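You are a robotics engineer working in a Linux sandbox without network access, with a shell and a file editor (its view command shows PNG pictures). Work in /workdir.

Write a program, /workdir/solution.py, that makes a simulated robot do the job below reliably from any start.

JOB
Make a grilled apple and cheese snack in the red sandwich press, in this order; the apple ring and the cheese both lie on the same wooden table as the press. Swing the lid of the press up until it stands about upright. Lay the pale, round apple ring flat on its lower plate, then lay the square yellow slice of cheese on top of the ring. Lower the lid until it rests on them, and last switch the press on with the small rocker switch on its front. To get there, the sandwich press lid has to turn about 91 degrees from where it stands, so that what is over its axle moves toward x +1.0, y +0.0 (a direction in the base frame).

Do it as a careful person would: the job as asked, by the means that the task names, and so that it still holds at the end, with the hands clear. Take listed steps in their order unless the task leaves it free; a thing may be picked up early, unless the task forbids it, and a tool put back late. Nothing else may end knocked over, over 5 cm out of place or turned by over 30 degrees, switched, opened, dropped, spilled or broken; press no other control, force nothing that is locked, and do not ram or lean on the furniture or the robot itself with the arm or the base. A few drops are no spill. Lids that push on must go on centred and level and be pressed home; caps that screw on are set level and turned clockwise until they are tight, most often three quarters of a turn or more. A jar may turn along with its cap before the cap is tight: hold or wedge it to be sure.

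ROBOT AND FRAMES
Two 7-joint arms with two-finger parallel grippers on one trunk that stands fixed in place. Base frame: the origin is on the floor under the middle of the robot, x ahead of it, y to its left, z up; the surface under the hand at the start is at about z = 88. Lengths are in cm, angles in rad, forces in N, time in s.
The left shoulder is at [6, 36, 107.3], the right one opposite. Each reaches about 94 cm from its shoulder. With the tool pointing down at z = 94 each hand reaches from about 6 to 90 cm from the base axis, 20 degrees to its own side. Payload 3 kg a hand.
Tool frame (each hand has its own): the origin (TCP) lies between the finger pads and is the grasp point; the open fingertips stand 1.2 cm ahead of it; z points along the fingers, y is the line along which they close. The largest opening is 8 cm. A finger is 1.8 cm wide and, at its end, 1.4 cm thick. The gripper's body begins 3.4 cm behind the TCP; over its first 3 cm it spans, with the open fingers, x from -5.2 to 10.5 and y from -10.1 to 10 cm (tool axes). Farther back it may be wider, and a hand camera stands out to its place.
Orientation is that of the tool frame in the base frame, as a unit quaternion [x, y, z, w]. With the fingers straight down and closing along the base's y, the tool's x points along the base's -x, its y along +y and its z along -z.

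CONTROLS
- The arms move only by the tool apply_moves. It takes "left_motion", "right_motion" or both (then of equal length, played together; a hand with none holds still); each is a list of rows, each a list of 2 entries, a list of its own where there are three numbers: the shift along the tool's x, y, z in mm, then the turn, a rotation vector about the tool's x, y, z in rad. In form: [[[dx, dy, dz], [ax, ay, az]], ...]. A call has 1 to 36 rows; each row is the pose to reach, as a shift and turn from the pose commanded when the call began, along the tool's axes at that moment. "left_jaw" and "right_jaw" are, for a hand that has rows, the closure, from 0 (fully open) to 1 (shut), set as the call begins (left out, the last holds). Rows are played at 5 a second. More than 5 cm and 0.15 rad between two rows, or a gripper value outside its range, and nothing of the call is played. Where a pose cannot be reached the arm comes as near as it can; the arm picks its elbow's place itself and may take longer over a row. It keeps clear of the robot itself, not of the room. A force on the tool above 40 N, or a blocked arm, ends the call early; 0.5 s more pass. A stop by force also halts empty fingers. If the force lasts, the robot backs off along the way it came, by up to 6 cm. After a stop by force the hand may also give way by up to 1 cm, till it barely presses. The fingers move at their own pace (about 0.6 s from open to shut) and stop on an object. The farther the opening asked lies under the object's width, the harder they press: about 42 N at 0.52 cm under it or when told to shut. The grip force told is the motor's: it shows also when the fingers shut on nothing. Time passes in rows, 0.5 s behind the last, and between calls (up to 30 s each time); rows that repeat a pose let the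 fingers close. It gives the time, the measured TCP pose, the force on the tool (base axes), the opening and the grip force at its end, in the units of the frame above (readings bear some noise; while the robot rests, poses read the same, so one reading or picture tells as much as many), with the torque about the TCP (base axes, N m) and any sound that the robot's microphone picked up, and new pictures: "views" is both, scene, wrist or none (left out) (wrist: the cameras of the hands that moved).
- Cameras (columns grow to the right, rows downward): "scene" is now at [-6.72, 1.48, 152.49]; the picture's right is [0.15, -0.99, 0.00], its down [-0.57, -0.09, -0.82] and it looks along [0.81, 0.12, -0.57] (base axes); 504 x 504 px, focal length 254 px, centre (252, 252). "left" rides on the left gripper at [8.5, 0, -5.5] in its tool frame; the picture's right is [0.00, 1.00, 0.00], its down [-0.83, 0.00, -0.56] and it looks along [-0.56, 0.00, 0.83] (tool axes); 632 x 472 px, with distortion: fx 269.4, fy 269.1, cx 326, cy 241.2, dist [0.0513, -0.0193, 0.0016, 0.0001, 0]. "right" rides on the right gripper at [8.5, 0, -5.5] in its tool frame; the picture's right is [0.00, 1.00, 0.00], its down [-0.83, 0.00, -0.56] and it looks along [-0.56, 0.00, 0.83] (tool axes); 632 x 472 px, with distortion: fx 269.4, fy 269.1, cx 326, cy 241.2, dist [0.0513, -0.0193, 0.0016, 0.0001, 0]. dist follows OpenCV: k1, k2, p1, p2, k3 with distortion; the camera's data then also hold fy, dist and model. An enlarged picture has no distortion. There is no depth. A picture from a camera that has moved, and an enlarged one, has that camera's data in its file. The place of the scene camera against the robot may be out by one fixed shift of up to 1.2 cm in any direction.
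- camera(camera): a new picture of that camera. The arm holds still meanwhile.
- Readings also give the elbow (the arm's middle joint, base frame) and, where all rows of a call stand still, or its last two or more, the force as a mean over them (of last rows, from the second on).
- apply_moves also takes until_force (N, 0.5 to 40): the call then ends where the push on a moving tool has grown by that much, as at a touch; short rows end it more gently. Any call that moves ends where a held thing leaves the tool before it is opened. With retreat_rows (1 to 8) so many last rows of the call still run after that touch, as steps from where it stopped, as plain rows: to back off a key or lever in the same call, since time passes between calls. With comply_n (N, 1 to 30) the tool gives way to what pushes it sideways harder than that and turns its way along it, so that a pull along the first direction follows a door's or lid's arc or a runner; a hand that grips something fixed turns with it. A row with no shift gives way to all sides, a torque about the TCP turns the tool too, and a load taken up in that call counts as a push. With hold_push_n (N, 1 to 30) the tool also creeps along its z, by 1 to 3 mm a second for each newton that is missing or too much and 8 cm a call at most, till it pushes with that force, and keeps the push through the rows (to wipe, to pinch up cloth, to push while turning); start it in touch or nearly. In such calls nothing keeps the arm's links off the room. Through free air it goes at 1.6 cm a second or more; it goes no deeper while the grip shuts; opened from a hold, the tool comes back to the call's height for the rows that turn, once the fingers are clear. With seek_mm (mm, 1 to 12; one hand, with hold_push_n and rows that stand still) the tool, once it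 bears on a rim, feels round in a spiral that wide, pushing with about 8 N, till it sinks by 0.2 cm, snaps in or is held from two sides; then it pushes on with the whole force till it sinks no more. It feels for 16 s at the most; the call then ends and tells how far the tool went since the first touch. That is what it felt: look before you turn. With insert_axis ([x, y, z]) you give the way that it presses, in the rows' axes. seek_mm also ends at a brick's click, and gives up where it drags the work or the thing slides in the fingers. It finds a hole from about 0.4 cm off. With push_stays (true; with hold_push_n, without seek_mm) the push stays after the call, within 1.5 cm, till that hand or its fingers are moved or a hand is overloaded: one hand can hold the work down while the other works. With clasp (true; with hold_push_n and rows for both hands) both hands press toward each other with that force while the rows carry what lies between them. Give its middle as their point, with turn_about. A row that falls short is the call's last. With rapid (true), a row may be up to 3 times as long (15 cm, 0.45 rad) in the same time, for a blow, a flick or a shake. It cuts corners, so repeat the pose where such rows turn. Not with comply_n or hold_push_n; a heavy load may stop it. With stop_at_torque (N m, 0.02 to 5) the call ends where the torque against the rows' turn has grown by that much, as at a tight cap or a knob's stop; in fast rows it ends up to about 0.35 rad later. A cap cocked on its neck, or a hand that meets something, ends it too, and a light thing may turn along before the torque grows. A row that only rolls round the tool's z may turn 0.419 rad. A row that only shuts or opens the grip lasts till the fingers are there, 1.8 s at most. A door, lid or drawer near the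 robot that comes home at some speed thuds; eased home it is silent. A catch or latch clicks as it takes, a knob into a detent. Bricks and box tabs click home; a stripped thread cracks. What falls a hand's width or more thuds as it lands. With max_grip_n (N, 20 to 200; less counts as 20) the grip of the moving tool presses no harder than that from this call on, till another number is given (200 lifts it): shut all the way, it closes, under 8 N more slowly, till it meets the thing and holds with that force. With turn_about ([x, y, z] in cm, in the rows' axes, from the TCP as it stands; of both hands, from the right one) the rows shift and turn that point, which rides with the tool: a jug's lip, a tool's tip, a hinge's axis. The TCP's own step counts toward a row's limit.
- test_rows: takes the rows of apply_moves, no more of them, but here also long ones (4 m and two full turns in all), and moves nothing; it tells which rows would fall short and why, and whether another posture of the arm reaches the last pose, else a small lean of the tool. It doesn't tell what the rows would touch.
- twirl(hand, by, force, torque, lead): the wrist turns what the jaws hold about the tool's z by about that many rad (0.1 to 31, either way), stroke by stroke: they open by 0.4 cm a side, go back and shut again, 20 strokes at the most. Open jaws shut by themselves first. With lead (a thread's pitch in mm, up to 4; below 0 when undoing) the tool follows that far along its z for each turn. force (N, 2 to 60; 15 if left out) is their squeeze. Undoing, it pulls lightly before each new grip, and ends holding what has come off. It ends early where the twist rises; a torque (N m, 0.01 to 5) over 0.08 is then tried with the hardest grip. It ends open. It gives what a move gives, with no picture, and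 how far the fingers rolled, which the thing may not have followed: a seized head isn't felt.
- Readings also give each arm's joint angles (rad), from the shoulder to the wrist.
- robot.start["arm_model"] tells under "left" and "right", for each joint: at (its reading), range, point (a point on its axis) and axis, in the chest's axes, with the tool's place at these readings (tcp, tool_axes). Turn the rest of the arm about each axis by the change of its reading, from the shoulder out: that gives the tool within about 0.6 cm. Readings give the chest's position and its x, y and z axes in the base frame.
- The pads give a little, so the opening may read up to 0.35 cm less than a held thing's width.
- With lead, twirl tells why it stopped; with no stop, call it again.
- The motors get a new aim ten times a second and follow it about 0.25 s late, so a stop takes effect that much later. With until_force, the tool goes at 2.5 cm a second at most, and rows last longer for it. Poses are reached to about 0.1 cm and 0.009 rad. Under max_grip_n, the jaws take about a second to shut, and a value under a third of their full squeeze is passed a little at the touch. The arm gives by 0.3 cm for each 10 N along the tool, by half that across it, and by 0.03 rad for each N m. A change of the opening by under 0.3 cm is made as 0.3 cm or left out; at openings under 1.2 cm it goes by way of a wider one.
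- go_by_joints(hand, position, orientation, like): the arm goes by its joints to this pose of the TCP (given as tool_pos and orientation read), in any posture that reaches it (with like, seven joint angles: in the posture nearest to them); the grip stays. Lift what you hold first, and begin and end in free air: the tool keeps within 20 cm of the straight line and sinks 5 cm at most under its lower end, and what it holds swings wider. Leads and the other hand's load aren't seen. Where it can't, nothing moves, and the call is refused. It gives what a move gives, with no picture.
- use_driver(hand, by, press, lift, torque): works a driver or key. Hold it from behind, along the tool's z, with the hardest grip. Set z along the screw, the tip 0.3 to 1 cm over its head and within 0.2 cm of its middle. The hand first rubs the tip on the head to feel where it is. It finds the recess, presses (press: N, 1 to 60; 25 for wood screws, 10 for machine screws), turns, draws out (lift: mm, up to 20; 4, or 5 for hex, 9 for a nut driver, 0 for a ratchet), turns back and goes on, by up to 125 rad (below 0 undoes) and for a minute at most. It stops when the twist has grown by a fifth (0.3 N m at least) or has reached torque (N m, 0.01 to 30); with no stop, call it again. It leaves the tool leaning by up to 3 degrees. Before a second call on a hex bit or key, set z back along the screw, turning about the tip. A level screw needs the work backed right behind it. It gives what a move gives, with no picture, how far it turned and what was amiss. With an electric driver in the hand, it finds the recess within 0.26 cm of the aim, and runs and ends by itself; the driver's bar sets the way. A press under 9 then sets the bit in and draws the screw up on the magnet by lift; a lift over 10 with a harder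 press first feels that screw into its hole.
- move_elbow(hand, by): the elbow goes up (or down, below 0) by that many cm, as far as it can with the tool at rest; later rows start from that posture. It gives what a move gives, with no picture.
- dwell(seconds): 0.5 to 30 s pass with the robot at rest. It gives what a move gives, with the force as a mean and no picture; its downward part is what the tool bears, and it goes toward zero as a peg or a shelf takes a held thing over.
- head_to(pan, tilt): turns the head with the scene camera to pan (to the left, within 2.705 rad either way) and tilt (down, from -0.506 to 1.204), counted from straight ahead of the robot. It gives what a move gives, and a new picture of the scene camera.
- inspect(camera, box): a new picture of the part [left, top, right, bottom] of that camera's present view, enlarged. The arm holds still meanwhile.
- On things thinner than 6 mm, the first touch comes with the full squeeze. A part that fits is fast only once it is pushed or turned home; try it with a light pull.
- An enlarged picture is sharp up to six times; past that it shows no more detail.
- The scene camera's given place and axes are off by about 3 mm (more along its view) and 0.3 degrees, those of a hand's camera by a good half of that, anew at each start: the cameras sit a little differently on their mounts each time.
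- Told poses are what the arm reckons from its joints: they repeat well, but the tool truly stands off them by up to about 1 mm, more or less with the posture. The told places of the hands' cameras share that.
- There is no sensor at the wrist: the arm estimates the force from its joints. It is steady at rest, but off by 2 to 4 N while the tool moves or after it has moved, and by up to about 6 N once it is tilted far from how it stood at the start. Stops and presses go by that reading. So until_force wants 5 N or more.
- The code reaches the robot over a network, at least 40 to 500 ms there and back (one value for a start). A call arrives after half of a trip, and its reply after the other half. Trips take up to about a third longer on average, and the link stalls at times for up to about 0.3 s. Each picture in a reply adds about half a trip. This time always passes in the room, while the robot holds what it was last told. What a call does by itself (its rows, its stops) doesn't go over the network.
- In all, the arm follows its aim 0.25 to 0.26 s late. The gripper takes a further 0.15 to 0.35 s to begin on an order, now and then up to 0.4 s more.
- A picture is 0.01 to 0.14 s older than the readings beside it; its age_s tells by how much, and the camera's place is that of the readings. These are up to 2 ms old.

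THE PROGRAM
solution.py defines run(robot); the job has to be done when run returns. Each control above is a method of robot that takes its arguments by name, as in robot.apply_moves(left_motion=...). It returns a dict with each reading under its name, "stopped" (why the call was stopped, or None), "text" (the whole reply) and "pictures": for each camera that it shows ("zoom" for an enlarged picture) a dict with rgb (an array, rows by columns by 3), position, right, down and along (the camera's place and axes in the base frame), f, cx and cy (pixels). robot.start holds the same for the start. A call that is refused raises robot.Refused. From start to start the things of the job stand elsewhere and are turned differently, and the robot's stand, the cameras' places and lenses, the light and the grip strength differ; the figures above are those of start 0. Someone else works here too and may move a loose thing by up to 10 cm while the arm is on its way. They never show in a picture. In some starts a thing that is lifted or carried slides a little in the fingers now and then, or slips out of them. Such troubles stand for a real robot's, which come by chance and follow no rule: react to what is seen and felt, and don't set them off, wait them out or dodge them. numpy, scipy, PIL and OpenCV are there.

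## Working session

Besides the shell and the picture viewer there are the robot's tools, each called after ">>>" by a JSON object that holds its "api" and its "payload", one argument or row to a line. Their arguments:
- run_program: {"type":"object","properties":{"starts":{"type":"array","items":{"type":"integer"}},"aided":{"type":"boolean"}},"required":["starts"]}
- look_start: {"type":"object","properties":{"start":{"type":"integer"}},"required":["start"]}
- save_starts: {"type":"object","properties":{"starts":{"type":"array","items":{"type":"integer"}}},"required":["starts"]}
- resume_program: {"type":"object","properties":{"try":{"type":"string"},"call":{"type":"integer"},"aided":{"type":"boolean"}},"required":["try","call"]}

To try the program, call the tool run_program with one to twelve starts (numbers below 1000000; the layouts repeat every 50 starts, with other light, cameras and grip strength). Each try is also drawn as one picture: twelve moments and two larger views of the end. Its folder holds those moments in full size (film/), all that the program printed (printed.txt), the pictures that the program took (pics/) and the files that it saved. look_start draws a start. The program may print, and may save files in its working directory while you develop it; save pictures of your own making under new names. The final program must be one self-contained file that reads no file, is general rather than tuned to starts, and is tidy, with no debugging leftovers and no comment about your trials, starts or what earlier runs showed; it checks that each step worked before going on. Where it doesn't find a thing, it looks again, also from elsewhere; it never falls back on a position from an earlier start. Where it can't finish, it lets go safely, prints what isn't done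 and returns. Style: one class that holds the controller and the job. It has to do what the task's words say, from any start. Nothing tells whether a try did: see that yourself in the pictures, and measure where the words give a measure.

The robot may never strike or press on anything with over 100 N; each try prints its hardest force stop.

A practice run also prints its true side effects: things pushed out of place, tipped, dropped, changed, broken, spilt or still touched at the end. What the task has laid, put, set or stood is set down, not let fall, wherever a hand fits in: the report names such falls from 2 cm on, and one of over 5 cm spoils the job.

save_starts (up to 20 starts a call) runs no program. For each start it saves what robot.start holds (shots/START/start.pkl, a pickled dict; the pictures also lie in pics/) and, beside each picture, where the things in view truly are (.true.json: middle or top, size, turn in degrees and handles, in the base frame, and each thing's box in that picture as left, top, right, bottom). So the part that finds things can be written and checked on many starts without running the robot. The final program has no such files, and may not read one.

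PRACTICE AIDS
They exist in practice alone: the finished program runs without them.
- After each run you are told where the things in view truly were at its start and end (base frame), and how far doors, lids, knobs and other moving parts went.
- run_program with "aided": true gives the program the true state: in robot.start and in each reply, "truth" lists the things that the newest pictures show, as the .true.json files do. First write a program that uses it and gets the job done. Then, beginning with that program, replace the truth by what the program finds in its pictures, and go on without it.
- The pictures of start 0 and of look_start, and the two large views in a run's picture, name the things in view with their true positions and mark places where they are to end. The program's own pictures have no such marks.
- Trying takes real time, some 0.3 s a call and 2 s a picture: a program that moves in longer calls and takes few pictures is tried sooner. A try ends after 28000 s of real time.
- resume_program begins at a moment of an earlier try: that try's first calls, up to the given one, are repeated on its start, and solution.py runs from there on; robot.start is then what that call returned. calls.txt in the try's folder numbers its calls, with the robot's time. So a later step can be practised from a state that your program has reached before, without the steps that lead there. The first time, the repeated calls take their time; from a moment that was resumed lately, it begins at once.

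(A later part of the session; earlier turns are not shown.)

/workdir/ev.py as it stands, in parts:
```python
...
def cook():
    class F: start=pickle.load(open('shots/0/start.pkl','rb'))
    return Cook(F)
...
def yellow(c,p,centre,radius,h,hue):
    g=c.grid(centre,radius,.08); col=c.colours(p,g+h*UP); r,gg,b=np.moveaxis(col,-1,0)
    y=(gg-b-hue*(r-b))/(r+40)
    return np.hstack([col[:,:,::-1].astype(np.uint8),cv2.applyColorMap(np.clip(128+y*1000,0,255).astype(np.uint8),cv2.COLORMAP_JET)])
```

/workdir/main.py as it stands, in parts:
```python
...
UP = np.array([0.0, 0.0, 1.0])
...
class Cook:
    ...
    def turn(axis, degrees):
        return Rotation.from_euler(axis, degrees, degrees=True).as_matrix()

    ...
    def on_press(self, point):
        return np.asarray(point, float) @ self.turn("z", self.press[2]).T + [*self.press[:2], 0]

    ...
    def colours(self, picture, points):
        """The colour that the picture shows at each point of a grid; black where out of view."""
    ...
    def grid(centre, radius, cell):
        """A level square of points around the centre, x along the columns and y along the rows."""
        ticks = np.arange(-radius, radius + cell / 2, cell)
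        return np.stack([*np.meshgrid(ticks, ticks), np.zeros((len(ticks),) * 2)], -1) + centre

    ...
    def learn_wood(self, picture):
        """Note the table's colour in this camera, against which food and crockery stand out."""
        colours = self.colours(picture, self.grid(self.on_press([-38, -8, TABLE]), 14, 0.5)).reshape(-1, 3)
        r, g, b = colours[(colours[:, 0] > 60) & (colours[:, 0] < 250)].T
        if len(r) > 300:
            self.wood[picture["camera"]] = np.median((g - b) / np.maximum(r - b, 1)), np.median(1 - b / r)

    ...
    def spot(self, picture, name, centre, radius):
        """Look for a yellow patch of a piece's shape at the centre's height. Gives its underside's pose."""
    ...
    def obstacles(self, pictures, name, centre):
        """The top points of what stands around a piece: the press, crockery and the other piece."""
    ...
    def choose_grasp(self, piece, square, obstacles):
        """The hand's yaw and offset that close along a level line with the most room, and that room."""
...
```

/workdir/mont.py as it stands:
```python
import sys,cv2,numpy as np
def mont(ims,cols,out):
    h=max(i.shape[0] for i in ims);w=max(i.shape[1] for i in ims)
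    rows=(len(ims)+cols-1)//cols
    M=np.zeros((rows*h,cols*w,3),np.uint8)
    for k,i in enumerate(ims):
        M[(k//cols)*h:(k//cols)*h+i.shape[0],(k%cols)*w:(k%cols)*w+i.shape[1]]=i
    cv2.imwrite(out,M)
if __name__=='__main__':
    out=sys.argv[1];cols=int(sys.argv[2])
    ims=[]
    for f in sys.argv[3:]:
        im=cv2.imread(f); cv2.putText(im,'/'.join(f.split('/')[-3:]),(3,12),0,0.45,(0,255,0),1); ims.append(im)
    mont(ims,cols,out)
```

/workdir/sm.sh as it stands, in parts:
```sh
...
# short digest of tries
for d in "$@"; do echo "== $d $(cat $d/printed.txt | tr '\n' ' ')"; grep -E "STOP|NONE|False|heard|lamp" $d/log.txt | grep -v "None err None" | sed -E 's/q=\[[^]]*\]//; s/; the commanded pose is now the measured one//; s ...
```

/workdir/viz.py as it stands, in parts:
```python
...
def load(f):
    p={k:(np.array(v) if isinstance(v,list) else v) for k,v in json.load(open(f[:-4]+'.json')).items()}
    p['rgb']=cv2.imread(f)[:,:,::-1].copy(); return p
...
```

```bash
cd /workdir; cat runs/028_start37/log.txt | sed -E 's/; the commanded pose is now the measured one//' | cut -c1-200 | sed -n 1,230p
```

```text
   > fit_press True ['l', 'r'] [84.37, 5.05, -0.07, 0.6] err [-0.03, 0.05, -0.07, 0.6] q 0.0 (0.4s)
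#4 t=4 l n=11 [33.96, 36.04, 129.98] F[3.4, -0.4, 1.6] w=7.99 g=0.0 q=[0.4, -1.0, -0.3, 2.3, 0.0, 1.5, -0.9]  
#5 t=8 r n=12 [34.0, -35.98, 129.93] F[1.6, -0.2, 1.4] w=7.99 g=0.2 q=[0.4, -1.0, -0.4, 2.3, 0.0, 1.5, -0.9]  
   > fit_press True ['l', 'r'] [84.52, 4.91, -0.16, -0.08] err [0.12, -0.09, -0.16, -0.08] q 0.0 (0.6s)
#9 t=13 l n=16 [48.43, 10.65, 109.85] F[3.1, -0.3, 0.3] w=4.19 g=0.1 q=[0.3, -0.4, 0.3, 2.6, -0.5, 0.5, -0.6]  
#10 t=16 l n=7 [48.27, 10.48, 105.43] F[2.7, 1.5, 0.3] w=4.19 g=0.1 q=[0.2, -0.3, 0.3, 2.6, -0.6, 0.4, -0.5]  
   > fit_press True ['l'] [84.43, 5.06, 0.45, -0.02] err [0.03, 0.06, 0.45, -0.02] q 0.0 (0.2s)
#12 t=18 l n=2 [52.08, 10.23, 99.68] F[0.7, 0.3, -0.5] w=4.19 g=0.0 q=[0.1, -0.1, 0.4, 2.5, -1.0, 0.3, -0.2]  
#13 t=20 l n=9 [54.48, 10.4, 96.26] F[0.5, 1.7, 0.5] w=4.19 g=0.1 q=[0.0, 0.1, 0.4, 2.4, -1.2, 0.3, 0.0]  
#14 t=24 l n=7 [54.45, 10.39, 96.3] F[-5.4, 2.1, 0.6] w=2.2 g=17.8 q=[0.0, 0.1, 0.4, 2.4, -1.2, 0.3, -0.0]  
#15 t=26 l n=7 [54.54, 10.38, 96.36] F[0.3, -0.4, 1.9] w=2.68 g=0.0 q=[0.0, 0.1, 0.4, 2.4, -1.2, 0.3, -0.0]  
#16 t=34 l n=36 [91.31, 10.95, 124.28] F[3.5, -0.4, 0.6] w=2.68 g=0.0 q=[0.2, 0.8, 0.2, 0.9, -0.8, 0.6, -0.8]  
#17 t=37 l n=7 [91.3, 10.96, 124.3] F[3.4, -0.3, 0.4] w=4.39 g=0.0 q=[0.2, 0.8, 0.2, 0.9, -0.8, 0.6, -0.8]  
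#18 t=39 l n=6 [81.73, 10.88, 129.8] F[0.4, -0.9, 2.6] w=4.39 g=0.1 q=[0.2, 0.4, 0.2, 1.4, -0.8, 0.5, -0.7]  
#19 t=44 l n=17 [33.94, 35.9, 130.21] F[0.2, -0.8, 1.8] w=7.99 g=0.0 q=[0.4, -1.0, -0.4, 2.3, 0.0, 1.6, -0.9]  
   > fit_press True ['l', 'r'] [84.54, 4.94, -0.05, 99.34] err [0.14, -0.06, -0.05, -0.66] q 0.0 (0.5s)
   > fit_press True ['l', 'r'] [84.55, 4.91, -0.12, 99.21] err [0.15, -0.09, -0.12, -0.79] q 0.0 (0.5s)
   > spot apple ring left r42 NONE true [49.1, 7.7, 88.3] (0.0s)
   > spot apple ring right r42 [49.12, 8.24, 88.0] err [0.02, 0.54, 0.0] dyaw 6 (0.0s)
   > spot apple ring scene r42 [50.42, 7.5, 88.0] err [1.32, -0.2, 0.0] dyaw 24 (0.0s)
   > choose_grasp [-20.0, 0.0] room 1.50 n=1448 (0.0s)
#26 t=51 l n=13 [49.34, 8.32, 110.09] F[-0.7, 0.1, 3.2] w=7.99 g=0.1 q=[0.3, -0.1, 0.2, 2.1, 0.0, 1.1, 0.2]  
#27 t=56 l n=12 [49.16, 8.22, 100.33] F[1.7, 0.5, 3.2] w=7.99 g=0.0 q=[0.3, -0.0, 0.2, 2.3, 0.0, 0.9, 0.2]  
   > trace apple ring left [49.12, 7.69, 88.0] moved [0.0, -0.55] yaw 72 err [0.02, -0.01, 0.0] tyaw -24.0 (0.0s)
   > choose_grasp [0.0, 0.0] room -0.40 n=2386 (0.0s)
#29 t=58 l n=3 [49.11, 7.71, 100.39] F[1.4, -0.4, 2.5] w=7.99 g=0.0 q=[0.3, -0.0, 0.2, 2.3, 0.0, 0.9, 0.6]  
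   > choose_grasp [0.0, 0.0] room 0.15 n=2386 (0.0s)
#30 t=59 l n=1 [49.09, 7.74, 100.19] F[1.6, 1.7, 3.1] w=7.99 g=0.0 q=[0.3, -0.0, 0.2, 2.3, 0.0, 0.9, 0.6]  
#31 t=60 l n=4 [49.1, 7.63, 100.17] F[2.6, 0.4, 1.6] w=6.26 g=0.1 q=[0.3, -0.0, 0.2, 2.3, 0.0, 0.9, 0.6]  
#32 t=66 l n=11 [49.1, 7.65, 91.2] F[2.0, -0.7, 1.5] w=0.16 g=0.0 q=[0.3, 0.2, 0.2, 2.3, -0.1, 0.7, 0.6]  
#33 t=69 l n=14 [49.15, 7.69, 89.86] F[-0.7, 1.5, -1.1] w=0.16 g=0.0 q=[0.3, 0.2, 0.2, 2.3, -0.1, 0.6, 0.6] STOP stopped in row 12 (left hand): the force on the tool changed by as much as was asked; t
#34 t=73 l n=13 [51.61, 11.95, 89.83] F[-0.4, -0.4, 6.0] w=0.14 g=0.0 q=[0.3, 0.2, 0.2, 2.3, -0.1, 0.6, 0.5]  
#35 t=74 l n=5 [51.6, 12.02, 98.67] F[0.3, 1.2, 0.9] w=0.16 g=0.1 q=[0.3, 0.0, 0.2, 2.3, 0.0, 0.8, 0.5]  
   > slide_clear done (0.1s)
#36 t=78 l n=15 [33.81, 35.86, 129.98] F[0.7, -1.4, 1.8] w=7.97 g=0.1 q=[0.4, -1.0, -0.3, 2.3, 0.0, 1.5, -0.9]  
   > fit_press True ['l', 'r'] [84.57, 4.98, 0.08, 99.15] err [0.17, -0.02, 0.08, -0.85] q 0.0 (0.5s)
   > spot apple ring left r42 NONE true [51.4, 11.6, 88.3] (0.1s)
   > spot apple ring right r42 [51.58, 12.19, 88.0] err [0.18, 0.59, -0.0] dyaw 24 (0.1s)
   > spot apple ring scene r42 [52.7, 11.44, 88.0] err [1.3, -0.16, -0.0] dyaw 24 (0.0s)
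   > choose_grasp [-10.0, 0.0] room 0.72 n=1787 (0.0s)
#40 t=84 l n=13 [51.53, 12.25, 109.88] F[2.4, 2.6, -0.2] w=7.97 g=0.0 q=[0.3, -0.1, 0.2, 2.1, 0.0, 1.1, 0.3]  
#41 t=88 l n=12 [51.66, 12.18, 100.36] F[2.6, -0.3, 3.1] w=7.97 g=0.2 q=[0.3, -0.0, 0.2, 2.3, 0.0, 0.9, 0.3]  
   > trace apple ring left [51.43, 11.59, 88.0] moved [-0.15, -0.6] yaw 90 err [0.03, -0.01, -0.0] tyaw -24.0 (0.0s)
   > choose_grasp [10.0, 0.0] room -0.22 n=2494 (0.0s)
#43 t=90 l n=3 [51.4, 11.61, 100.34] F[2.7, 1.1, 0.0] w=7.97 g=0.0 q=[0.3, -0.0, 0.2, 2.3, 0.0, 0.9, 0.7]  
   > choose_grasp [0.0, 0.0] room 0.15 n=2494 (0.0s)
#44 t=91 l n=1 [51.43, 11.66, 100.23] F[3.3, 1.9, 0.3] w=7.97 g=0.1 q=[0.3, -0.0, 0.2, 2.3, 0.0, 0.9, 0.7]  
#45 t=93 l n=5 [51.41, 11.54, 100.2] F[2.1, -1.1, 2.0] w=5.15 g=0.1 q=[0.3, -0.0, 0.2, 2.3, 0.0, 0.9, 0.5]  
#46 t=98 l n=12 [51.45, 11.52, 91.2] F[1.1, 0.5, -0.3] w=0.45 g=0.0 q=[0.3, 0.2, 0.2, 2.3, -0.1, 0.7, 0.5]  
#47 t=101 l n=14 [51.4, 11.6, 89.86] F[0.1, 1.7, 2.9] w=0.45 g=0.0 q=[0.3, 0.2, 0.2, 2.3, -0.1, 0.6, 0.5] STOP stopped in row 11 (left hand): the force on the tool changed by as much as was asked; the
#48 t=104 l n=13 [54.91, 15.16, 89.84] F[0.9, 0.3, 5.4] w=0.43 g=0.0 q=[0.2, 0.2, 0.2, 2.3, -0.1, 0.6, 0.4]  
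#49 t=106 l n=5 [54.93, 15.15, 98.69] F[0.6, 0.6, 1.7] w=0.45 g=0.1 q=[0.2, 0.1, 0.2, 2.2, -0.0, 0.8, 0.4]  
   > slide_clear done (0.1s)
#50 t=110 l n=16 [34.0, 35.86, 130.06] F[1.6, -0.1, 0.3] w=7.97 g=0.0 q=[0.4, -1.0, -0.3, 2.3, 0.1, 1.5, -0.9]  
   > fit_press True ['l', 'r'] [84.59, 4.98, 0.14, 99.37] err [0.19, -0.02, 0.14, -0.63] q 0.0 (0.5s)
#54 t=115 l n=16 [52.59, -5.04, 111.85] F[2.7, 1.4, 1.4] w=7.97 g=0.0 q=[0.3, 0.2, 0.4, 1.7, -0.1, 1.3, 0.8]  
#55 t=117 l n=3 [52.57, -5.09, 112.0] F[-0.3, 0.4, 1.7] w=7.97 g=0.0 q=[0.3, 0.2, 0.4, 1.7, -0.1, 1.3, 0.8]  
#56 t=118 l n=3 [52.56, -5.09, 112.0] F[1.2, -0.3, 1.8] w=7.97 g=0.1 q=[0.3, 0.2, 0.4, 1.7, -0.1, 1.3, 0.8]  
#58 t=120 l n=7 [52.65, 14.87, 112.09] F[2.9, -0.3, 0.3] w=7.97 g=0.0 q=[0.1, -0.1, 0.3, 2.1, 0.0, 1.2, 0.4]  
#60 t=125 l n=13 [34.34, 36.08, 130.05] F[1.8, 0.0, 2.4] w=7.97 g=0.1 q=[0.3, -1.0, -0.3, 2.3, 0.1, 1.6, -1.0]  
   > fit_piece apple ring share 0.0 [54.56, 14.68, 88.1] normal [-0.01, 0.0, 1.0] true [54.5, 14.7, 88.3] (3.1s)
   > choose_grasp [0.0, 0.0] room 1.33 n=1769 (0.0s)
#61 t=132 l n=14 [54.48, 14.69, 110.02] F[1.9, -0.5, 0.7] w=7.97 g=0.1 q=[0.1, -0.1, 0.3, 2.1, 0.0, 1.1, 0.4]  
#62 t=137 l n=12 [54.51, 14.79, 100.31] F[2.1, 1.9, 0.8] w=7.97 g=0.0 q=[0.1, 0.0, 0.3, 2.2, -0.0, 0.9, 0.4]  
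   > trace apple ring left [54.66, 14.68, 87.8] moved [0.1, 0.0] yaw -105 err [0.16, -0.02, -0.2] tyaw -24.0 (0.0s)
   > choose_grasp [0.0, 0.0] room 1.33 n=2254 (0.0s)
#64 t=139 l n=1 [54.66, 14.65, 100.33] F[-0.2, -0.2, 0.9] w=7.97 g=0.1 q=[0.1, 0.0, 0.3, 2.2, -0.0, 0.9, 0.4]  
#65 t=143 l n=10 [54.77, 14.69, 92.35] F[1.6, -0.5, 2.8] w=7.97 g=0.0 q=[0.2, 0.2, 0.3, 2.3, -0.1, 0.7, 0.5]  
   > trace apple ring left [54.76, 14.73, 87.8] moved [0.1, 0.05] yaw -105 err [0.26, 0.03, -0.2] tyaw -24.0 (0.0s)
#67 t=146 l n=10 [54.75, 14.68, 89.41] F[1.8, 2.1, 0.2] w=7.97 g=0.1 q=[0.2, 0.2, 0.3, 2.3, -0.1, 0.6, 0.5]  
#68 t=150 l n=7 [54.7, 14.7, 89.43] F[1.1, 0.1, 2.5] w=5.6 g=17.4 q=[0.2, 0.2, 0.3, 2.3, -0.1, 0.6, 0.5]  
#69 t=154 l n=17 [71.11, 5.03, 97.35] F[1.2, -1.2, 0.0] w=5.6 g=17.6 q=[0.2, 0.7, 0.3, 1.4, -0.2, 1.1, -0.2]  
#70 t=156 l n=7 [71.11, 5.03, 97.35] F[1.7, -1.1, 1.3] w=5.6 g=17.7 q=[0.2, 0.7, 0.3, 1.4, -0.2, 1.1, -0.2]  
#71 t=158 l n=7 [71.09, 4.88, 95.63] F[2.8, 3.0, 3.8] w=5.6 g=17.3 q=[0.2, 0.7, 0.3, 1.4, -0.2, 1.1, -0.2]  
#72 t=161 l n=7 [71.1, 4.88, 95.47] F[1.8, -1.6, 2.6] w=7.99 g=0.1 q=[0.2, 0.7, 0.3, 1.4, -0.2, 1.1, -0.2]  
#73 t=163 l n=7 [71.02, 4.95, 104.44] F[1.6, -2.8, 1.6] w=7.99 g=0.0 q=[0.2, 0.6, 0.3, 1.3, -0.2, 1.3, -0.2]  
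   > trace apple ring left [71.04, 5.0, 93.8] moved [-0.05, 0.05] yaw 45 err [0.14, -0.1, 0.0] tyaw -68.0 (0.0s)
#75 t=168 l n=18 [33.85, 35.93, 129.78] F[1.2, -1.5, 2.1] w=7.99 g=0.1 q=[0.2, -1.0, -0.3, 2.3, 0.1, 1.5, -1.0]  
   > fit_press True ['l', 'r'] [84.62, 4.99, 0.13, 98.99] err [0.22, -0.01, 0.13, -1.01] q 0.0 (0.5s)
   > spot apple ring left r12 [71.46, 4.55, 93.8] err [0.56, -0.55, 0.0] dyaw 23 (0.0s)
   > spot apple ring right r12 [71.46, 6.05, 93.8] err [0.56, 0.95, 0.0] dyaw 23 (0.0s)
   > spot cheese left r42 NONE true [34.4, 5.2, 88.4] (0.1s)
   > spot cheese right r42 NONE true [34.4, 5.2, 88.4] (0.1s)
   > spot cheese scene r42 [35.43, 5.03, 88.0] err [1.03, -0.17, 0.05] dyaw -0 (0.1s)
#79 t=174 l n=16 [52.75, -4.85, 111.71] F[3.7, 2.1, 2.7] w=7.99 g=0.1 q=[0.2, 0.2, 0.6, 1.7, -0.1, 1.3, 0.8]  
#80 t=175 l n=3 [52.55, -5.08, 111.97] F[2.4, 0.4, 1.8] w=7.99 g=0.0 q=[0.2, 0.2, 0.6, 1.7, -0.1, 1.3, 0.8]  
#81 t=176 l n=3 [52.65, -5.09, 112.04] F[2.8, -0.6, 2.8] w=7.99 g=0.1 q=[0.2, 0.2, 0.6, 1.7, -0.1, 1.3, 0.8]  
#83 t=179 l n=8 [52.67, 14.91, 112.08] F[0.6, 0.0, 2.9] w=7.99 g=0.0 q=[0.0, -0.2, 0.4, 2.1, 0.1, 1.2, 0.4]  
#85 t=183 l n=13 [34.1, 36.05, 130.04] F[1.6, 2.4, 0.1] w=7.99 g=0.0 q=[0.2, -1.0, -0.2, 2.3, 0.2, 1.6, -1.1]  
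   > fit_piece cheese share 0.0 NONE true [34.4, 5.2, 88.4] (3.1s)
#86 t=190 l n=15 [41.67, -5.08, 111.96] F[2.4, 0.4, 1.1] w=7.99 g=0.1 q=[-0.1, -0.1, 1.0, 2.0, 0.1, 1.2, 0.8]  
#87 t=191 l n=3 [41.65, -5.08, 111.97] F[2.1, -0.1, 0.1] w=7.99 g=0.1 q=[-0.1, -0.1, 1.0, 2.0, 0.1, 1.2, 0.8]  
#88 t=192 l n=3 [41.54, -5.15, 111.98] F[2.1, 1.3, 0.5] w=7.99 g=0.0 q=[-0.1, -0.1, 1.0, 2.0, 0.1, 1.2, 0.8]  
#90 t=195 l n=8 [41.72, 14.92, 112.02] F[1.8, 0.4, 0.8] w=7.99 g=0.1 q=[-0.1, -0.5, 0.6, 2.4, 0.3, 1.2, 0.3]  
#92 t=199 l n=13 [33.95, 35.88, 130.1] F[2.0, -0.9, 1.6] w=7.99 g=0.1 q=[0.1, -1.0, -0.2, 2.3, 0.2, 1.6, -1.1]  
   > fit_piece cheese share 0.0 [34.51, 5.16, 88.26] normal [0.01, 0.01, 1.0] true [34.4, 5.2, 88.4] (3.0s)
   > choose_grasp [-11.76, 0.0] room 0.12 n=940 (0.0s)
#93 t=205 l n=14 [34.68, 5.25, 109.81] F[0.4, 1.1, 0.5] w=7.99 g=0.1 q=[-0.1, -0.6, 0.8, 2.4, 0.4, 1.2, 0.3]  
#94 t=210 l n=12 [34.46, 5.22, 100.43] F[2.6, 0.2, 0.9] w=7.99 g=0.0 q=[-0.1, -0.5, 0.9, 2.6, 0.5, 0.9, 0.3]  
   > trace cheese left [34.5, 5.15, 87.81] moved [0.0, 0.0] yaw 72 err [0.11, -0.04, -0.14] tyaw 162.0 (0.2s)
   > choose_grasp [-10.76, 0.0] room 0.04 n=967 (0.0s)
#96 t=212 l n=1 [34.53, 5.1, 100.33] F[1.8, -0.8, 1.1] w=7.99 g=0.0 q=[-0.1, -0.5, 0.9, 2.6, 0.5, 0.9, 0.3]  
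#97 t=216 l n=10 [34.57, 5.18, 92.33] F[2.1, -1.2, 0.9] w=7.99 g=0.0 q=[-0.3, -0.3, 1.1, 2.6, 0.4, 0.7, 0.4]  
   > trace cheese left [34.55, 5.15, 87.81] moved [0.05, 0.0] yaw 72 err [0.16, -0.04, -0.14] tyaw 162.0 (0.2s)
#99 t=220 l n=10 [34.47, 5.16, 89.42] F[0.7, 0.1, 3.0] w=7.99 g=0.0 q=[-0.4, -0.1, 1.2, 2.7, 0.2, 0.5, 0.5]  
#100 t=222 l n=7 [34.47, 5.16, 89.42] F[0.7, 0.0, 3.2] w=6.7 g=20.9 q=[-0.4, -0.1, 1.2, 2.7, 0.2, 0.5, 0.5]  
#101 t=228 l n=26 [70.96, 4.94, 98.08] F[1.3, 1.1, 0.0] w=6.53 g=19.4 q=[-0.1, 0.8, 0.8, 1.4, -0.6, 1.2, -0.1]  
#102 t=231 l n=7 [70.95, 4.93, 98.09] F[1.3, 1.2, 0.0] w=6.53 g=20.0 q=[-0.1, 0.8, 0.8, 1.4, -0.6, 1.2, -0.1]  
#103 t=233 l n=8 [71.01, 5.02, 96.1] F[1.4, 0.5, 1.4] w=6.53 g=19.8 q=[-0.1, 0.8, 0.8, 1.4, -0.6, 1.2, -0.0]  
#104 t=235 l n=7 [71.02, 5.02, 96.11] F[1.5, 0.5, 1.7] w=7.99 g=0.1 q=[-0.1, 0.8, 0.8, 1.4, -0.6, 1.2, -0.0]  
#105 t=238 l n=7 [70.99, 5.03, 105.11] F[-0.6, 1.6, 2.0] w=7.99 g=0.1 q=[-0.1, 0.7, 0.8, 1.3, -0.5, 1.3, -0.1]  
   > trace cheese left [70.99, 5.1, 94.4] moved [-0.05, 0.1] yaw 41 err [-0.01, -0.0, -0.05] tyaw 132.0 (0.2s)
#107 t=242 l n=18 [33.91, 35.98, 129.82] F[1.0, -0.1, 0.5] w=7.99 g=0.1 q=[-0.2, -0.9, -0.1, 2.3, 0.4, 1.6, -1.3]  
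   > fit_press True ['l', 'r'] [84.59, 5.0, 0.04, 99.4] err [0.19, 0.0, 0.04, -0.6] q 0.0 (0.6s)
   > spot apple ring left r42 NONE true [70.9, 5.1, 94.1] (0.1s)
   > spot apple ring right r42 NONE true [70.9, 5.1, 94.1] (0.1s)
   > spot apple ring scene r42 NONE true [70.9, 5.1, 94.1] (0.0s)
#111 t=248 l n=18 [81.66, 10.69, 129.68] F[1.1, -2.0, 1.1] w=4.18 g=0.1 q=[-2.1, -0.5, 2.2, 1.4, 0.1, 0.4, -1.2]  
#112 t=250 l n=3 [81.64, 10.49, 129.92] F[-0.4, 0.1, 1.0] w=4.18 g=0.1 q=[-2.1, -0.5, 2.2, 1.4, 0.1, 0.4, -1.2]  
   > fit_press True ['l'] [84.36, 4.69, 0.19, 100.48] err [-0.04, -0.31, 0.19, 0.48] q 0.0 (0.2s)
#114 t=252 l n=2 [87.73, 10.11, 126.3] F[1.3, 2.1, 0.0] w=4.18 g=0.2 q=[-2.3, -0.7, 2.4, 1.2, 0.2, 0.4, -1.2]  
#115 t=254 l n=8 [91.15, 10.28, 124.39] F[-0.5, -0.6, 3.1] w=4.18 g=0.1 q=[-2.5, -0.9, 2.4, 0.9, 0.2, 0.5, -1.3]  
#116 t=257 l n=7 [91.12, 10.29, 124.39] F[1.6, -0.8, 2.8] w=2.18 g=17.9 q=[-2.5, -0.9, 2.4, 0.9, 0.2, 0.5, -1.3]  
#117 t=260 l n=7 [91.12, 10.3, 124.39] F[0.0, 0.3, 1.9] w=2.68 g=0.0 q=[-2.5, -0.9, 2.4, 0.9, 0.2, 0.5, -1.3]  
#118 t=268 l n=36 [55.0, 10.11, 101.03] F[-1.1, -0.8, -2.4] w=2.74 g=2.2 q=[-1.5, 0.1, 2.0, 2.4, -1.1, 0.4, -0.2]  
#119 t=272 l n=18 [54.49, 10.09, 96.81] F[1.7, -1.0, 1.1] w=3.64 g=0.0 q=[-1.5, -0.1, 1.9, 2.4, -1.0, 0.2, -0.1]  
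#120 t=274 l n=7 [54.41, 10.08, 96.84] F[3.2, -0.2, 1.5] w=4.45 g=0.0 q=[-1.5, -0.1, 1.9, 2.4, -1.0, 0.2, -0.1]  
#121 t=276 l n=6 [48.16, 10.17, 105.82] F[0.8, -0.8, -0.1] w=4.45 g=0.1 q=[-1.6, 0.5, 2.2, 2.5, -1.2, 0.8, -0.1]  
#122 t=281 l n=17 [33.93, 35.95, 129.98] F[2.2, -0.6, 0.4] w=7.99 g=0.1 q=[-1.8, 1.4, 2.6, 2.3, -0.5, 1.8, -0.2]  
   > fit_press True ['l', 'r'] [84.44, 4.85, 0.09, 2.95] err [0.04, -0.15, 0.09, -0.15] q 0.0 (0.5s)
#126 t=285 r n=12 [33.94, -45.36, 130.01] F[3.7, 0.4, 0.7] w=7.99 g=0.0 q=[0.4, -1.0, -0.6, 2.2, -0.0, 1.6, -1.1]  
#127 t=291 l n=26 [48.16, -9.31, 109.93] F[-0.8, -0.1, 1.0] w=7.99 g=0.1 q=[-1.4, -0.0, 2.3, 2.2, -1.4, 0.6, -0.9]  
#128 t=298 l n=16 [48.18, -9.41, 96.88] F[2.6, 0.0, 0.5] w=7.99 g=0.0 q=[-1.5, -0.3, 2.3, 2.2, -1.7, 0.5, -0.5]  
   > fit_press True ['l'] [84.3, 4.84, -0.34, 2.96] err [-0.1, -0.16, -0.34, -0.14] q 0.0 (0.1s)
#130 t=303 l n=12 [56.29, -10.34, 91.52] F[3.4, 0.1, 0.6] w=7.99 g=0.0 q=[-1.7, -0.6, 2.4, 1.9, -1.7, 0.3, -0.4]  
#131 t=305 l n=5 [57.28, -10.38, 91.63] F[0.0, -0.1, 0.8] w=7.99 g=0.0 q=[-1.7, -0.6, 2.4, 1.9, -1.7, 0.2, -0.3]  
#132 t=306 l n=2 [57.33, -10.42, 91.64] F[-2.4, -1.0, 1.3] w=7.99 g=0.1 q=[-1.7, -0.6, 2.4, 1.9, -1.7, 0.2, -0.4]  
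#133 t=307 l n=2 [57.3, -10.48, 91.58] F[-3.6, 1.1, 1.0] w=7.99 g=0.0 q=[-1.7, -0.6, 2.4, 1.9, -1.7, 0.2, -0.4]  
#134 t=308 l n=2 [57.35, -10.47, 91.47] F[-6.6, -0.6, 2.2] w=7.99 g=0.2 q=[-1.7, -0.6, 2.4, 1.9, -1.7, 0.2, -0.4]  
#135 t=310 l n=2 [57.45, -10.53, 91.32] F[-7.6, 1.9, -1.1] w=7.99 g=0.0 q=[-1.7, -0.7, 2.4, 1.9, -1.7, 0.2, -0.4]  heard: click
#136 t=312 l n=9 [47.81, -9.08, 96.87] F[3.6, -0.5, 2.1] w=7.99 g=0.0 q=[-1.5, -0.3, 2.3, 2.2, -1.7, 0.5, -0.5]  
#137 t=318 l n=27 [44.27, -3.38, 110.04] F[0.1, 1.2, 3.4] w=7.99 g=0.0 q=[-1.4, 0.0, 2.2, 2.0, -0.0, 1.1, 0.8]  
#138 t=322 l n=11 [44.22, -3.31, 102.0] F[1.7, 0.6, 3.4] w=7.99 g=0.1 q=[-1.3, -0.1, 2.1, 2.1, 0.1, 1.0, 0.7]  
   > fit_press True ['l'] [84.23, 4.99, -0.23, 3.68] err [-0.17, -0.01, -0.23, 0.58] q 0.0 (0.1s)
   > lamp_lit True true 7.0 (0.2s)
#140 t=327 l n=16 [33.96, 36.11, 129.86] F[1.2, -0.3, 0.7] w=7.99 g=0.0 q=[-1.8, 1.5, 2.6, 2.3, -0.6, 1.8, -0.2]  
#141 t=330 r n=11 [33.99, -36.0, 130.04] F[2.6, -1.0, -0.6] w=7.99 g=0.1 q=[0.4, -1.0, -0.4, 2.3, 0.0, 1.6, -0.9]  
```

```bash
cd /workdir; ls runs/028_start37/pics | grep png | tr '\n' ' '; P=runs/028_start37/pics; python3 - <<'E'
import glob,os
fs=sorted(glob.glob('/workdir/runs/028_start37/pics/*.png'))
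print(len(fs))
E
cat t27.py | head -60; cat t28.py | head -60; cat ev.py | head -40
```

```text
000_left.png 000_right.png 000_scene.png 001_left.png 002_right.png 003_scene.png 007_left.png 008_right.png 009_scene.png 013_left.png 025_left.png 026_right.png 027_scene.png 028_left.png 029_right.png 030_scene.png 034_left.png 046_left.png 047_right.png 048_scene.png 052_left.png 064_left.png 065_right.png 066_scene.png 071_left.png 073_left.png 079_left.png 083_left.png 093_left.png 095_left.png 096_right.png 097_scene.png 101_left.png 104_left.png 110_left.png 112_left.png 117_left.png 121_left.png 130_left.png 133_left.png 134_right.png 135_scene.png 138_left.png 150_left.png 151_right.png 152_scene.png 157_left.png 168_left.png 48
import pickle,numpy as np
R=pickle.load(open('v/tr.pkl','rb'))
for k in ('old','chroma2.5','chroma4'):
    pos=[r for r in R if r['off']<1.2 and r['tilt']<6]; neg=[r for r in R if r[k][1]>1.2]
    print(k,len(pos),'lowest true shares',np.round(sorted(r[k][0] for r in pos)[:10],2),'err mean/p99/max',np.round([np.mean([r[k][1] for r in pos]),np.percentile([r[k][1] for r in pos],99),max(r[k][1] for r in pos)],2))
    print('   wrong',len(neg),[(round(float(r[k][0]),2),r[k][2],r['name'][0],r['run'][:3]+r['run'][9:]) for r in sorted(neg,key=lambda r:-r[k][0])[:9]])
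from ev import *
import sys
src=open('main.py').read()
old="        return np.maximum(np.log((inner + 25) / (outer + 25)) @ [-0.5, 2, -0.5], 0), inner"
new="        return np.maximum((np.log((inner + 25) / (outer + 25)) @ [[-0.5, -2.8], [2, 4], [-0.5, -1.2]]).max(-1), 0), inner"
class F: start=pickle.load(open('shots/0/start.pkl','rb'))
m={}; exec(src.replace(old,new) if sys.argv[1]=='new' else src,m); c=m['Cook'](F)
out=[]
for d in sorted(glob.glob('runs/01[6-9]_*')+glob.glob('runs/02[0126]_*')):
    try: log,get=entries(d)
    except Exception: continue
    for e in log:
        if e[0]=='piece' and e[4]:
            pics=[get(n) for n in e[1]]; c.wood=e[5]
            o=c.fit_piece(pics,e[2],e[3])
            out.append((d[5:8]+d[14:],e[2][0],e[4]['tilt'],None if o is None else round(float(np.linalg.norm(o[0]+o[1][:,2]*FOOD[e[2]][0]/2-e[4]['centre'])),1)))
pickle.dump(out,open('v/fp_%s.pkl'%sys.argv[1],'wb'))
import pickle,glob,sys,numpy as np,cv2
from viz import load
from main import *
def cook():
    class F: start=pickle.load(open('shots/0/start.pkl','rb'))
    return Cook(F)
def entries(d):
    """log entries with their pictures (the k-th picture call is the k-th saved picture after the start's three)"""
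    calls=[l.split() for l in open(d+'/calls.txt')]
    files=sorted(f for f in glob.glob(d+'/pics/*.png') if not f.split('/')[-1].startswith('000_'))
    idx=[int(c[0]) for c in calls if c[-1] in('camera','inspect','head_to')]
    pic=dict(zip(idx,files))
    def get(n):
        p=load(pic[n]); p['camera']=pic[n][:-4].split('_')[-1]; p['file']=pic[n]; return p
    return pickle.load(open(d+'/log.pkl','rb')),get
def yellow(c,p,centre,radius,h,hue):
    g=c.grid(centre,radius,.08); col=c.colours(p,g+h*UP); r,gg,b=np.moveaxis(col,-1,0)
    y=(gg-b-hue*(r-b))/(r+40)
    return np.hstack([col[:,:,::-1].astype(np.uint8),cv2.applyColorMap(np.clip(128+y*1000,0,255).astype(np.uint8),cv2.COLORMAP_JET)])
```

```bash
cd /workdir; P=runs/027_start37/pics; python3 mont.py v/a.png 3 $P/028_left.png $P/029_right.png $P/030_scene.png $P/034_left.png $P/047_left.png $P/051_right.png; awk '{printf "%s:%s%s ", $1,$2,substr($4,1,1)}' runs/027_start44/calls.txt; ls runs/027_start44/pics | grep png | tr '\n' ' '
```

```text
1:0.1c 2:0.2c 3:0.4c 4:4.0a 5:7.2a 6:7.3c 7:7.5c 8:7.6c 9:11.8a 10:14.8a 11:15.0c 12:16.2a 13:18.4a 14:21.4a 15:24.2a 16:32.0a 17:34.5a 18:36.4a 19:41.2a 20:41.3c 21:41.4c 22:41.6c 23:42.3c 24:42.4c 25:42.5c 26:46.7a 27:50.5a 28:55.3a 29:55.4c 30:58.2a 31:62.5a 32:62.6c 33:65.3a 34:68.3a 35:72.7a 36:74.7a 37:76.7a 38:79.1a 39:81.1a 40:81.2c 41:85.3a 42:88.5a 43:88.6c 44:88.9c 45:89.0c 46:94.3a 47:99.2a 48:99.2c 49:100.5a 50:104.7a 51:104.8c 52:107.7a 53:110.6a 54:116.2a 55:118.2a 56:120.1a 57:121.4a 58:123.8a 59:125.8a 60:125.9c 61:130.0a 62:130.2c 63:130.3c 64:130.4c 65:135.2a 66:136.4a 67:136.5c 68:137.7a 69:139.9a 70:142.9a 71:145.4a 72:153.2a 73:157.4a 74:159.8a 75:161.6a 76:165.4a 77:165.5c 78:165.6c 79:165.8c 80:169.6a 81:175.2a 82:181.4a 83:181.5c 84:186.7a 85:188.3a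 86:189.3a 87:190.3a 88:191.4a 89:192.5a 90:199.2a 91:202.4a 92:205.6a 93:211.2a 94:217.3a 95:217.4c 96:222.6a 97:224.2a 98:225.2a 99:226.2a 100:227.2a 101:228.2a 102:229.2a 103:230.2a 104:231.2a 105:232.2a 106:233.2a 107:234.2a 108:235.2a 109:236.2a 110:238.7a 111:244.8a 112:249.1a 113:249.2c 114:253.2a 115:256.2a 000_left.png 000_right.png 000_scene.png 001_left.png 002_right.png 003_scene.png 007_left.png 008_right.png 009_scene.png 013_left.png 025_left.png 026_right.png 027_scene.png 028_left.png 029_right.png 030_scene.png 035_left.png 039_left.png 050_left.png 054_left.png 055_right.png 056_scene.png 060_left.png 064_left.png 076_left.png 078_left.png 079_right.png 080_scene.png 083_left.png 097_left.png 098_right.png 099_scene.png 104_left.png 119_left.png 140_left.png 
```

View /workdir/v/a.png

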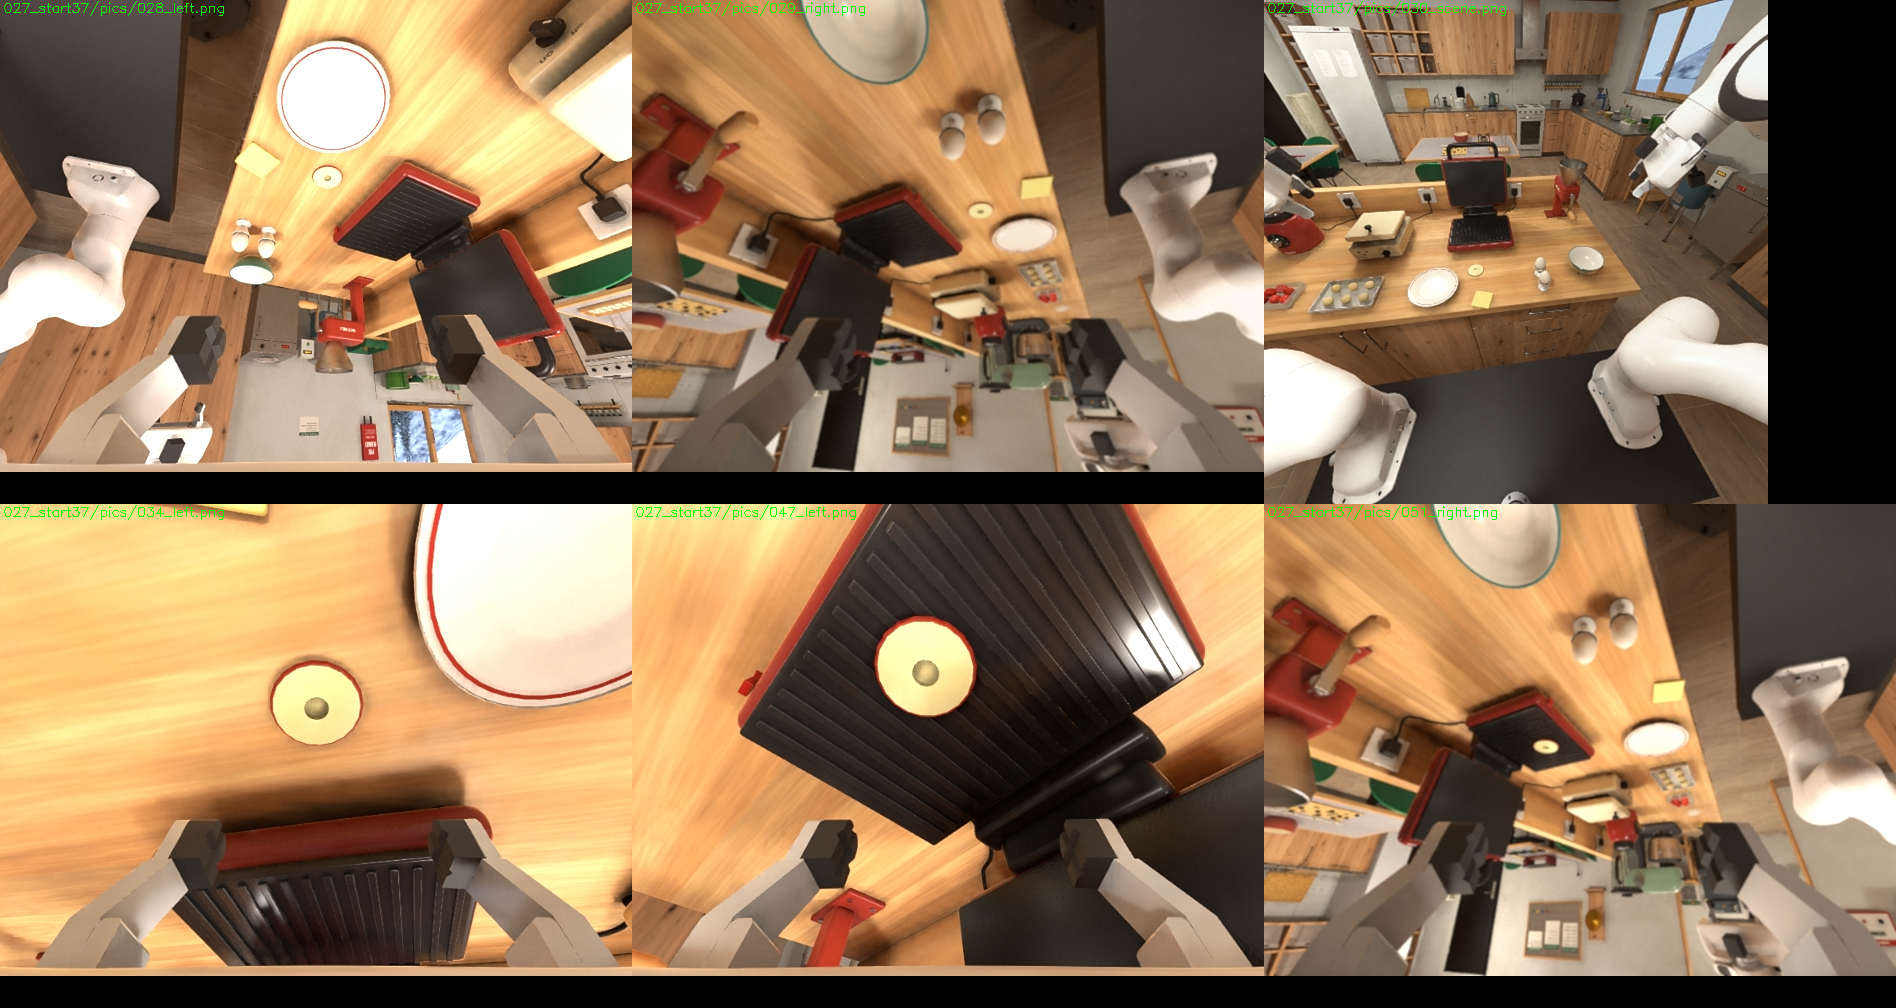

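```bash
cd /workdir; cat > t29.py <<'E'
from ev import *
d='runs/027_start37/pics/'
def g(n):
    f=glob.glob(d+'%03d_*.png'%n)[0]; p=load(f); p['camera']=f[:-4].split('_')[-1]; return p
c=cook(); c.press=np.array([84.45,5,0,99.5])
pics=[g(82),g(83),g(84)]
for p in pics: c.learn_wood(p)
print(c.wood)
close=g(105); centre=np.array([34.4,5.2,88.])
rows=[]
for p in pics+[close]:
    gr=c.grid(centre,16,.08); col=c.colours(p,gr+.7*UP)
    m=c.yellow(p,col); r=col[...,0]
    im=col[:,:,::-1].astype(np.uint8).copy()
    mk=np.zeros_like(im); mk[m]=(0,255,255); mk[(r>250)&~m]=(0,0,160); mk[(r>250)&m]=(0,140,255)
    rows.append(np.vstack([im,mk]))
    print(p['camera'],c.spot(p,'cheese',c.on_press([-30,-4,88]),42))
cv2.imwrite('v/a.png',np.hstack(rows))
for ps in (pics,pics+[close]):
    o=c.obstacles(ps,'cheese',centre); print(len(o),(o[:,2]<88.7).sum(),c.choose_grasp((centre,c.turn('z',162)),True,o))
E
python3 t29.py
cat > solution.py <<'E'
def run(robot):
    print(robot.start["text"])
E
```

```text
{'left': (np.float32(0.4811955), np.float32(0.58022404)), 'right': (np.float32(0.47680902), np.float32(0.5741829)), 'scene': (np.float32(0.52440584), np.float32(0.5309983))}
left None
right None
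scene (array([35.46000366,  5.00500183, 88.        ]), array([[ 0.31622769, -0.94868332,  0.        ],
       [ 0.94868332,  0.31622769,  0.        ],
       [ 0.        ,  0.        ,  1.        ]]))
left None
1508 1098 (np.float64(-18.000000000000007), 0, np.float64(-0.3884634420969566))
1554 1149 (np.float64(-18.000000000000007), 0, np.float64(-0.4499999999999993))
```

View /workdir/v/a.png

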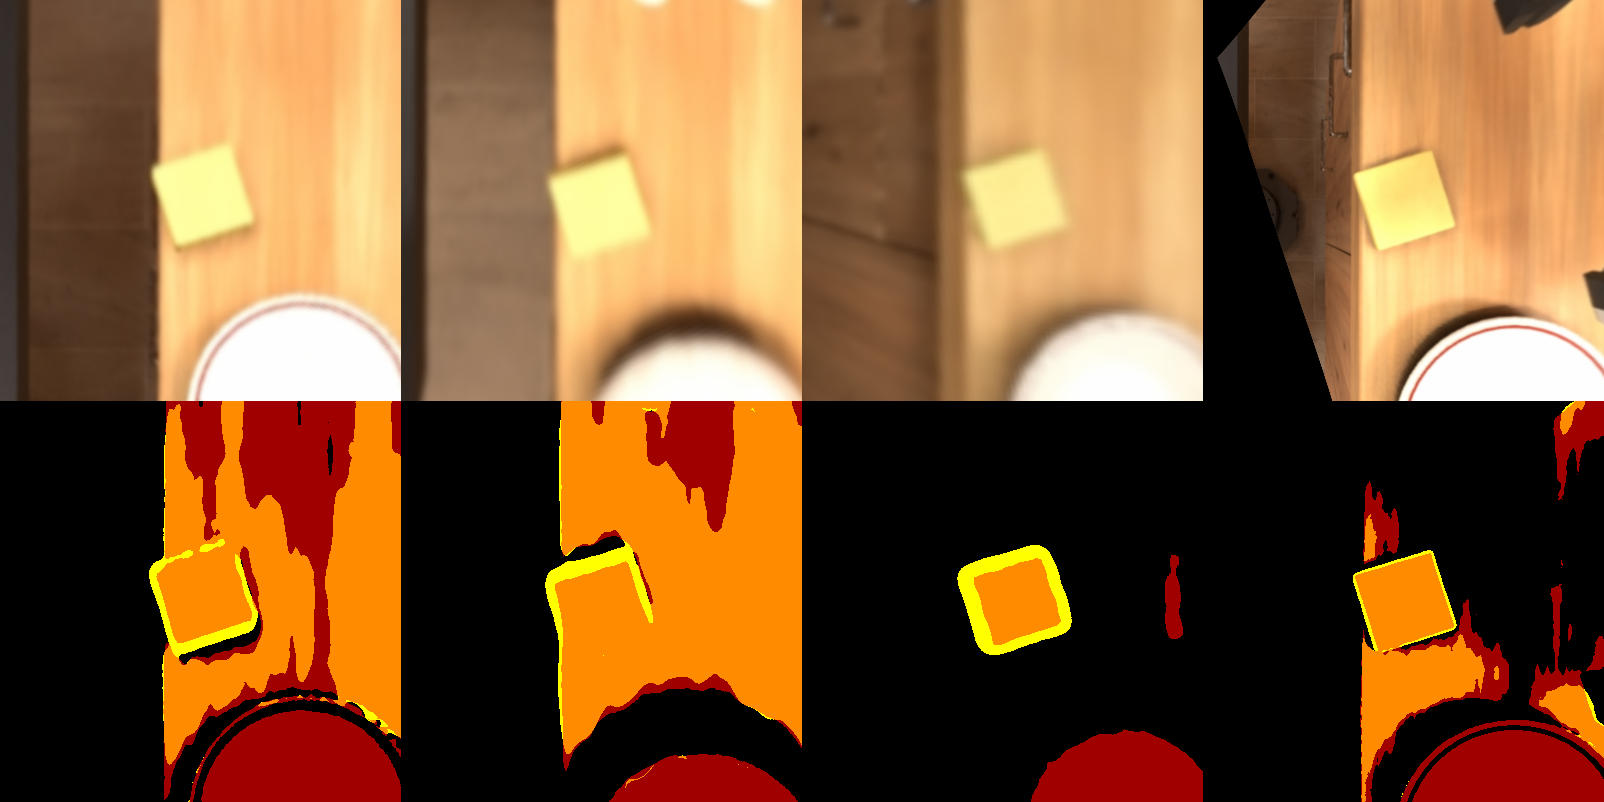

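>>> {"api": "resume_program", "payload": {
  "try": "027_start44",
  "call": 90
}}

```text
start 44: the program ran to its end; ended at 199 s after 0 calls; force stops 0; side effects: none; picture: runs/029_start44/film.png
truly, at the start (base frame, cm): sandwich press lid middle [60.3, 5.0, 97.3], turned to -0.0 degrees (shut 0.0, open 100.0); apple ring middle [39.2, -6.5, 88.3], turned -117.0 degrees; raclette cheese middle [25.7, 5.4, 88.4], turned -138.0 degrees; sandwich press switch middle [48.9, -6.0, 90.8], turned to -7.0 degrees (shut -7.0, open 7.0)
truly, at the end (base frame, cm): sandwich press lid middle [60.4, 5.0, 98.1], turned to 3.1 degrees (shut 0.0, open 100.0); apple ring middle [60.9, 5.3, 94.1], turned -113.0 degrees; raclette cheese middle [60.8, 5.2, 95.0], turned 135.0 degrees; sandwich press switch middle [48.9, -6.0, 90.7], turned to 7.0 degrees (shut -7.0, open 7.0); nut mill crank middle [56.6, -37.0, 102.5], turned to 0.0 degrees (shut 0.0, open 360.0); baking bowl middle [35.0, -37.0, 91.0], turned 144.0 degrees; wafer iron dial middle [49.8, 44.5, 92.2], turned to 0.0 degrees (shut 0.0, open 60.0); chilled dough ball middle [35.6, 46.9, 89.6], turned -91.0 degrees; chilled dough ball middle [30.1, 46.9, 89.6], turned -91.0 degrees; wafer plate middle [32.0, 23.0, 89.2], turned -90.0 degrees; chilled dough ball middle [35.6, 52.7, 89.6], turned -91.0 degrees; chilled dough ball middle [30.1, 52.7, 89.6], turned -91.0 degrees; wafer iron lid middle [62.1, 49.0, 98.5], turned to -0.0 degrees (shut 0.0, open 100.0); dough tray middle [33.0, 53.0, 89.0], turned -90.0 degrees
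truly, parts that move: sandwich press lid turns from 0 (shut) to 100 (open) degrees: -0 at the start, -0 to 100 on the way, 3.1 at the end; sandwich press switch turns from -7 (shut) to 7 (open) degrees: -7 at the start, -7 to 7 on the way, 7 at the end; wafer iron dial turns from 0 (shut) to 60 (open) degrees: 0 at the start, 0 to 0 on the way, 0 at the end; wafer iron lid turns from 0 (shut) to 100 (open) degrees: -0 at the start, -0 to -0 on the way, -0 at the end; nut mill crank turns from 0 (shut) to 360 (open) degrees: 0 at the start, 0 to 0 on the way, 0 at the end; top tin drawer slides from 0 (shut) to 410 (open) mm: 0 at the start, 0 to 0 on the way, 0 at the end; middle tin drawer slides from 0 (shut) to 410 (open) mm: 0 at the start, 0 to 0 on the way, 0 at the end
time: 199.2
left_tool_pos: [34.01, 35.9, 130.05]
left_orientation: [0.608, 0.773, -0.113, 0.142]
left_contact_force: [0.5, -1.2, 0.2]
left_torque: [0.1, 0.07, 0.19]
left_grip_width: 7.94
left_grip_force: 0.1
left_joint angles: [-0.377, -0.838, 0.049, 2.231, 0.407, 1.775, -1.6]
left_elbow: [-10.6, 29.0, 134.6]
right_tool_pos: [34.02, -45.08, 129.98]
right_orientation: [-0.619, 0.747, 0.156, 0.185]
right_contact_force: [-0.9, -1.1, 0.4]
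right_torque: [-0.32, 0.2, -0.25]
right_grip_width: 8.01
right_grip_force: 0.1
right_joint angles: [0.63, -1.07, -0.639, 2.171, -0.105, 1.728, -1.185]
right_elbow: [-10.89, -54.37, 128.3]
left joints allow a turn about the tool's z of: [3.665, -5.411]
chest position: [-0.01, -0.02, 107.31]
chest axes: [[1.0, 0.0, 0.0], [0.0, 1.0, 0.0002], [0.0, -0.0002, 1.0]]
head pan, tilt: [-0.126, 0.745]
stops so far: 1
```

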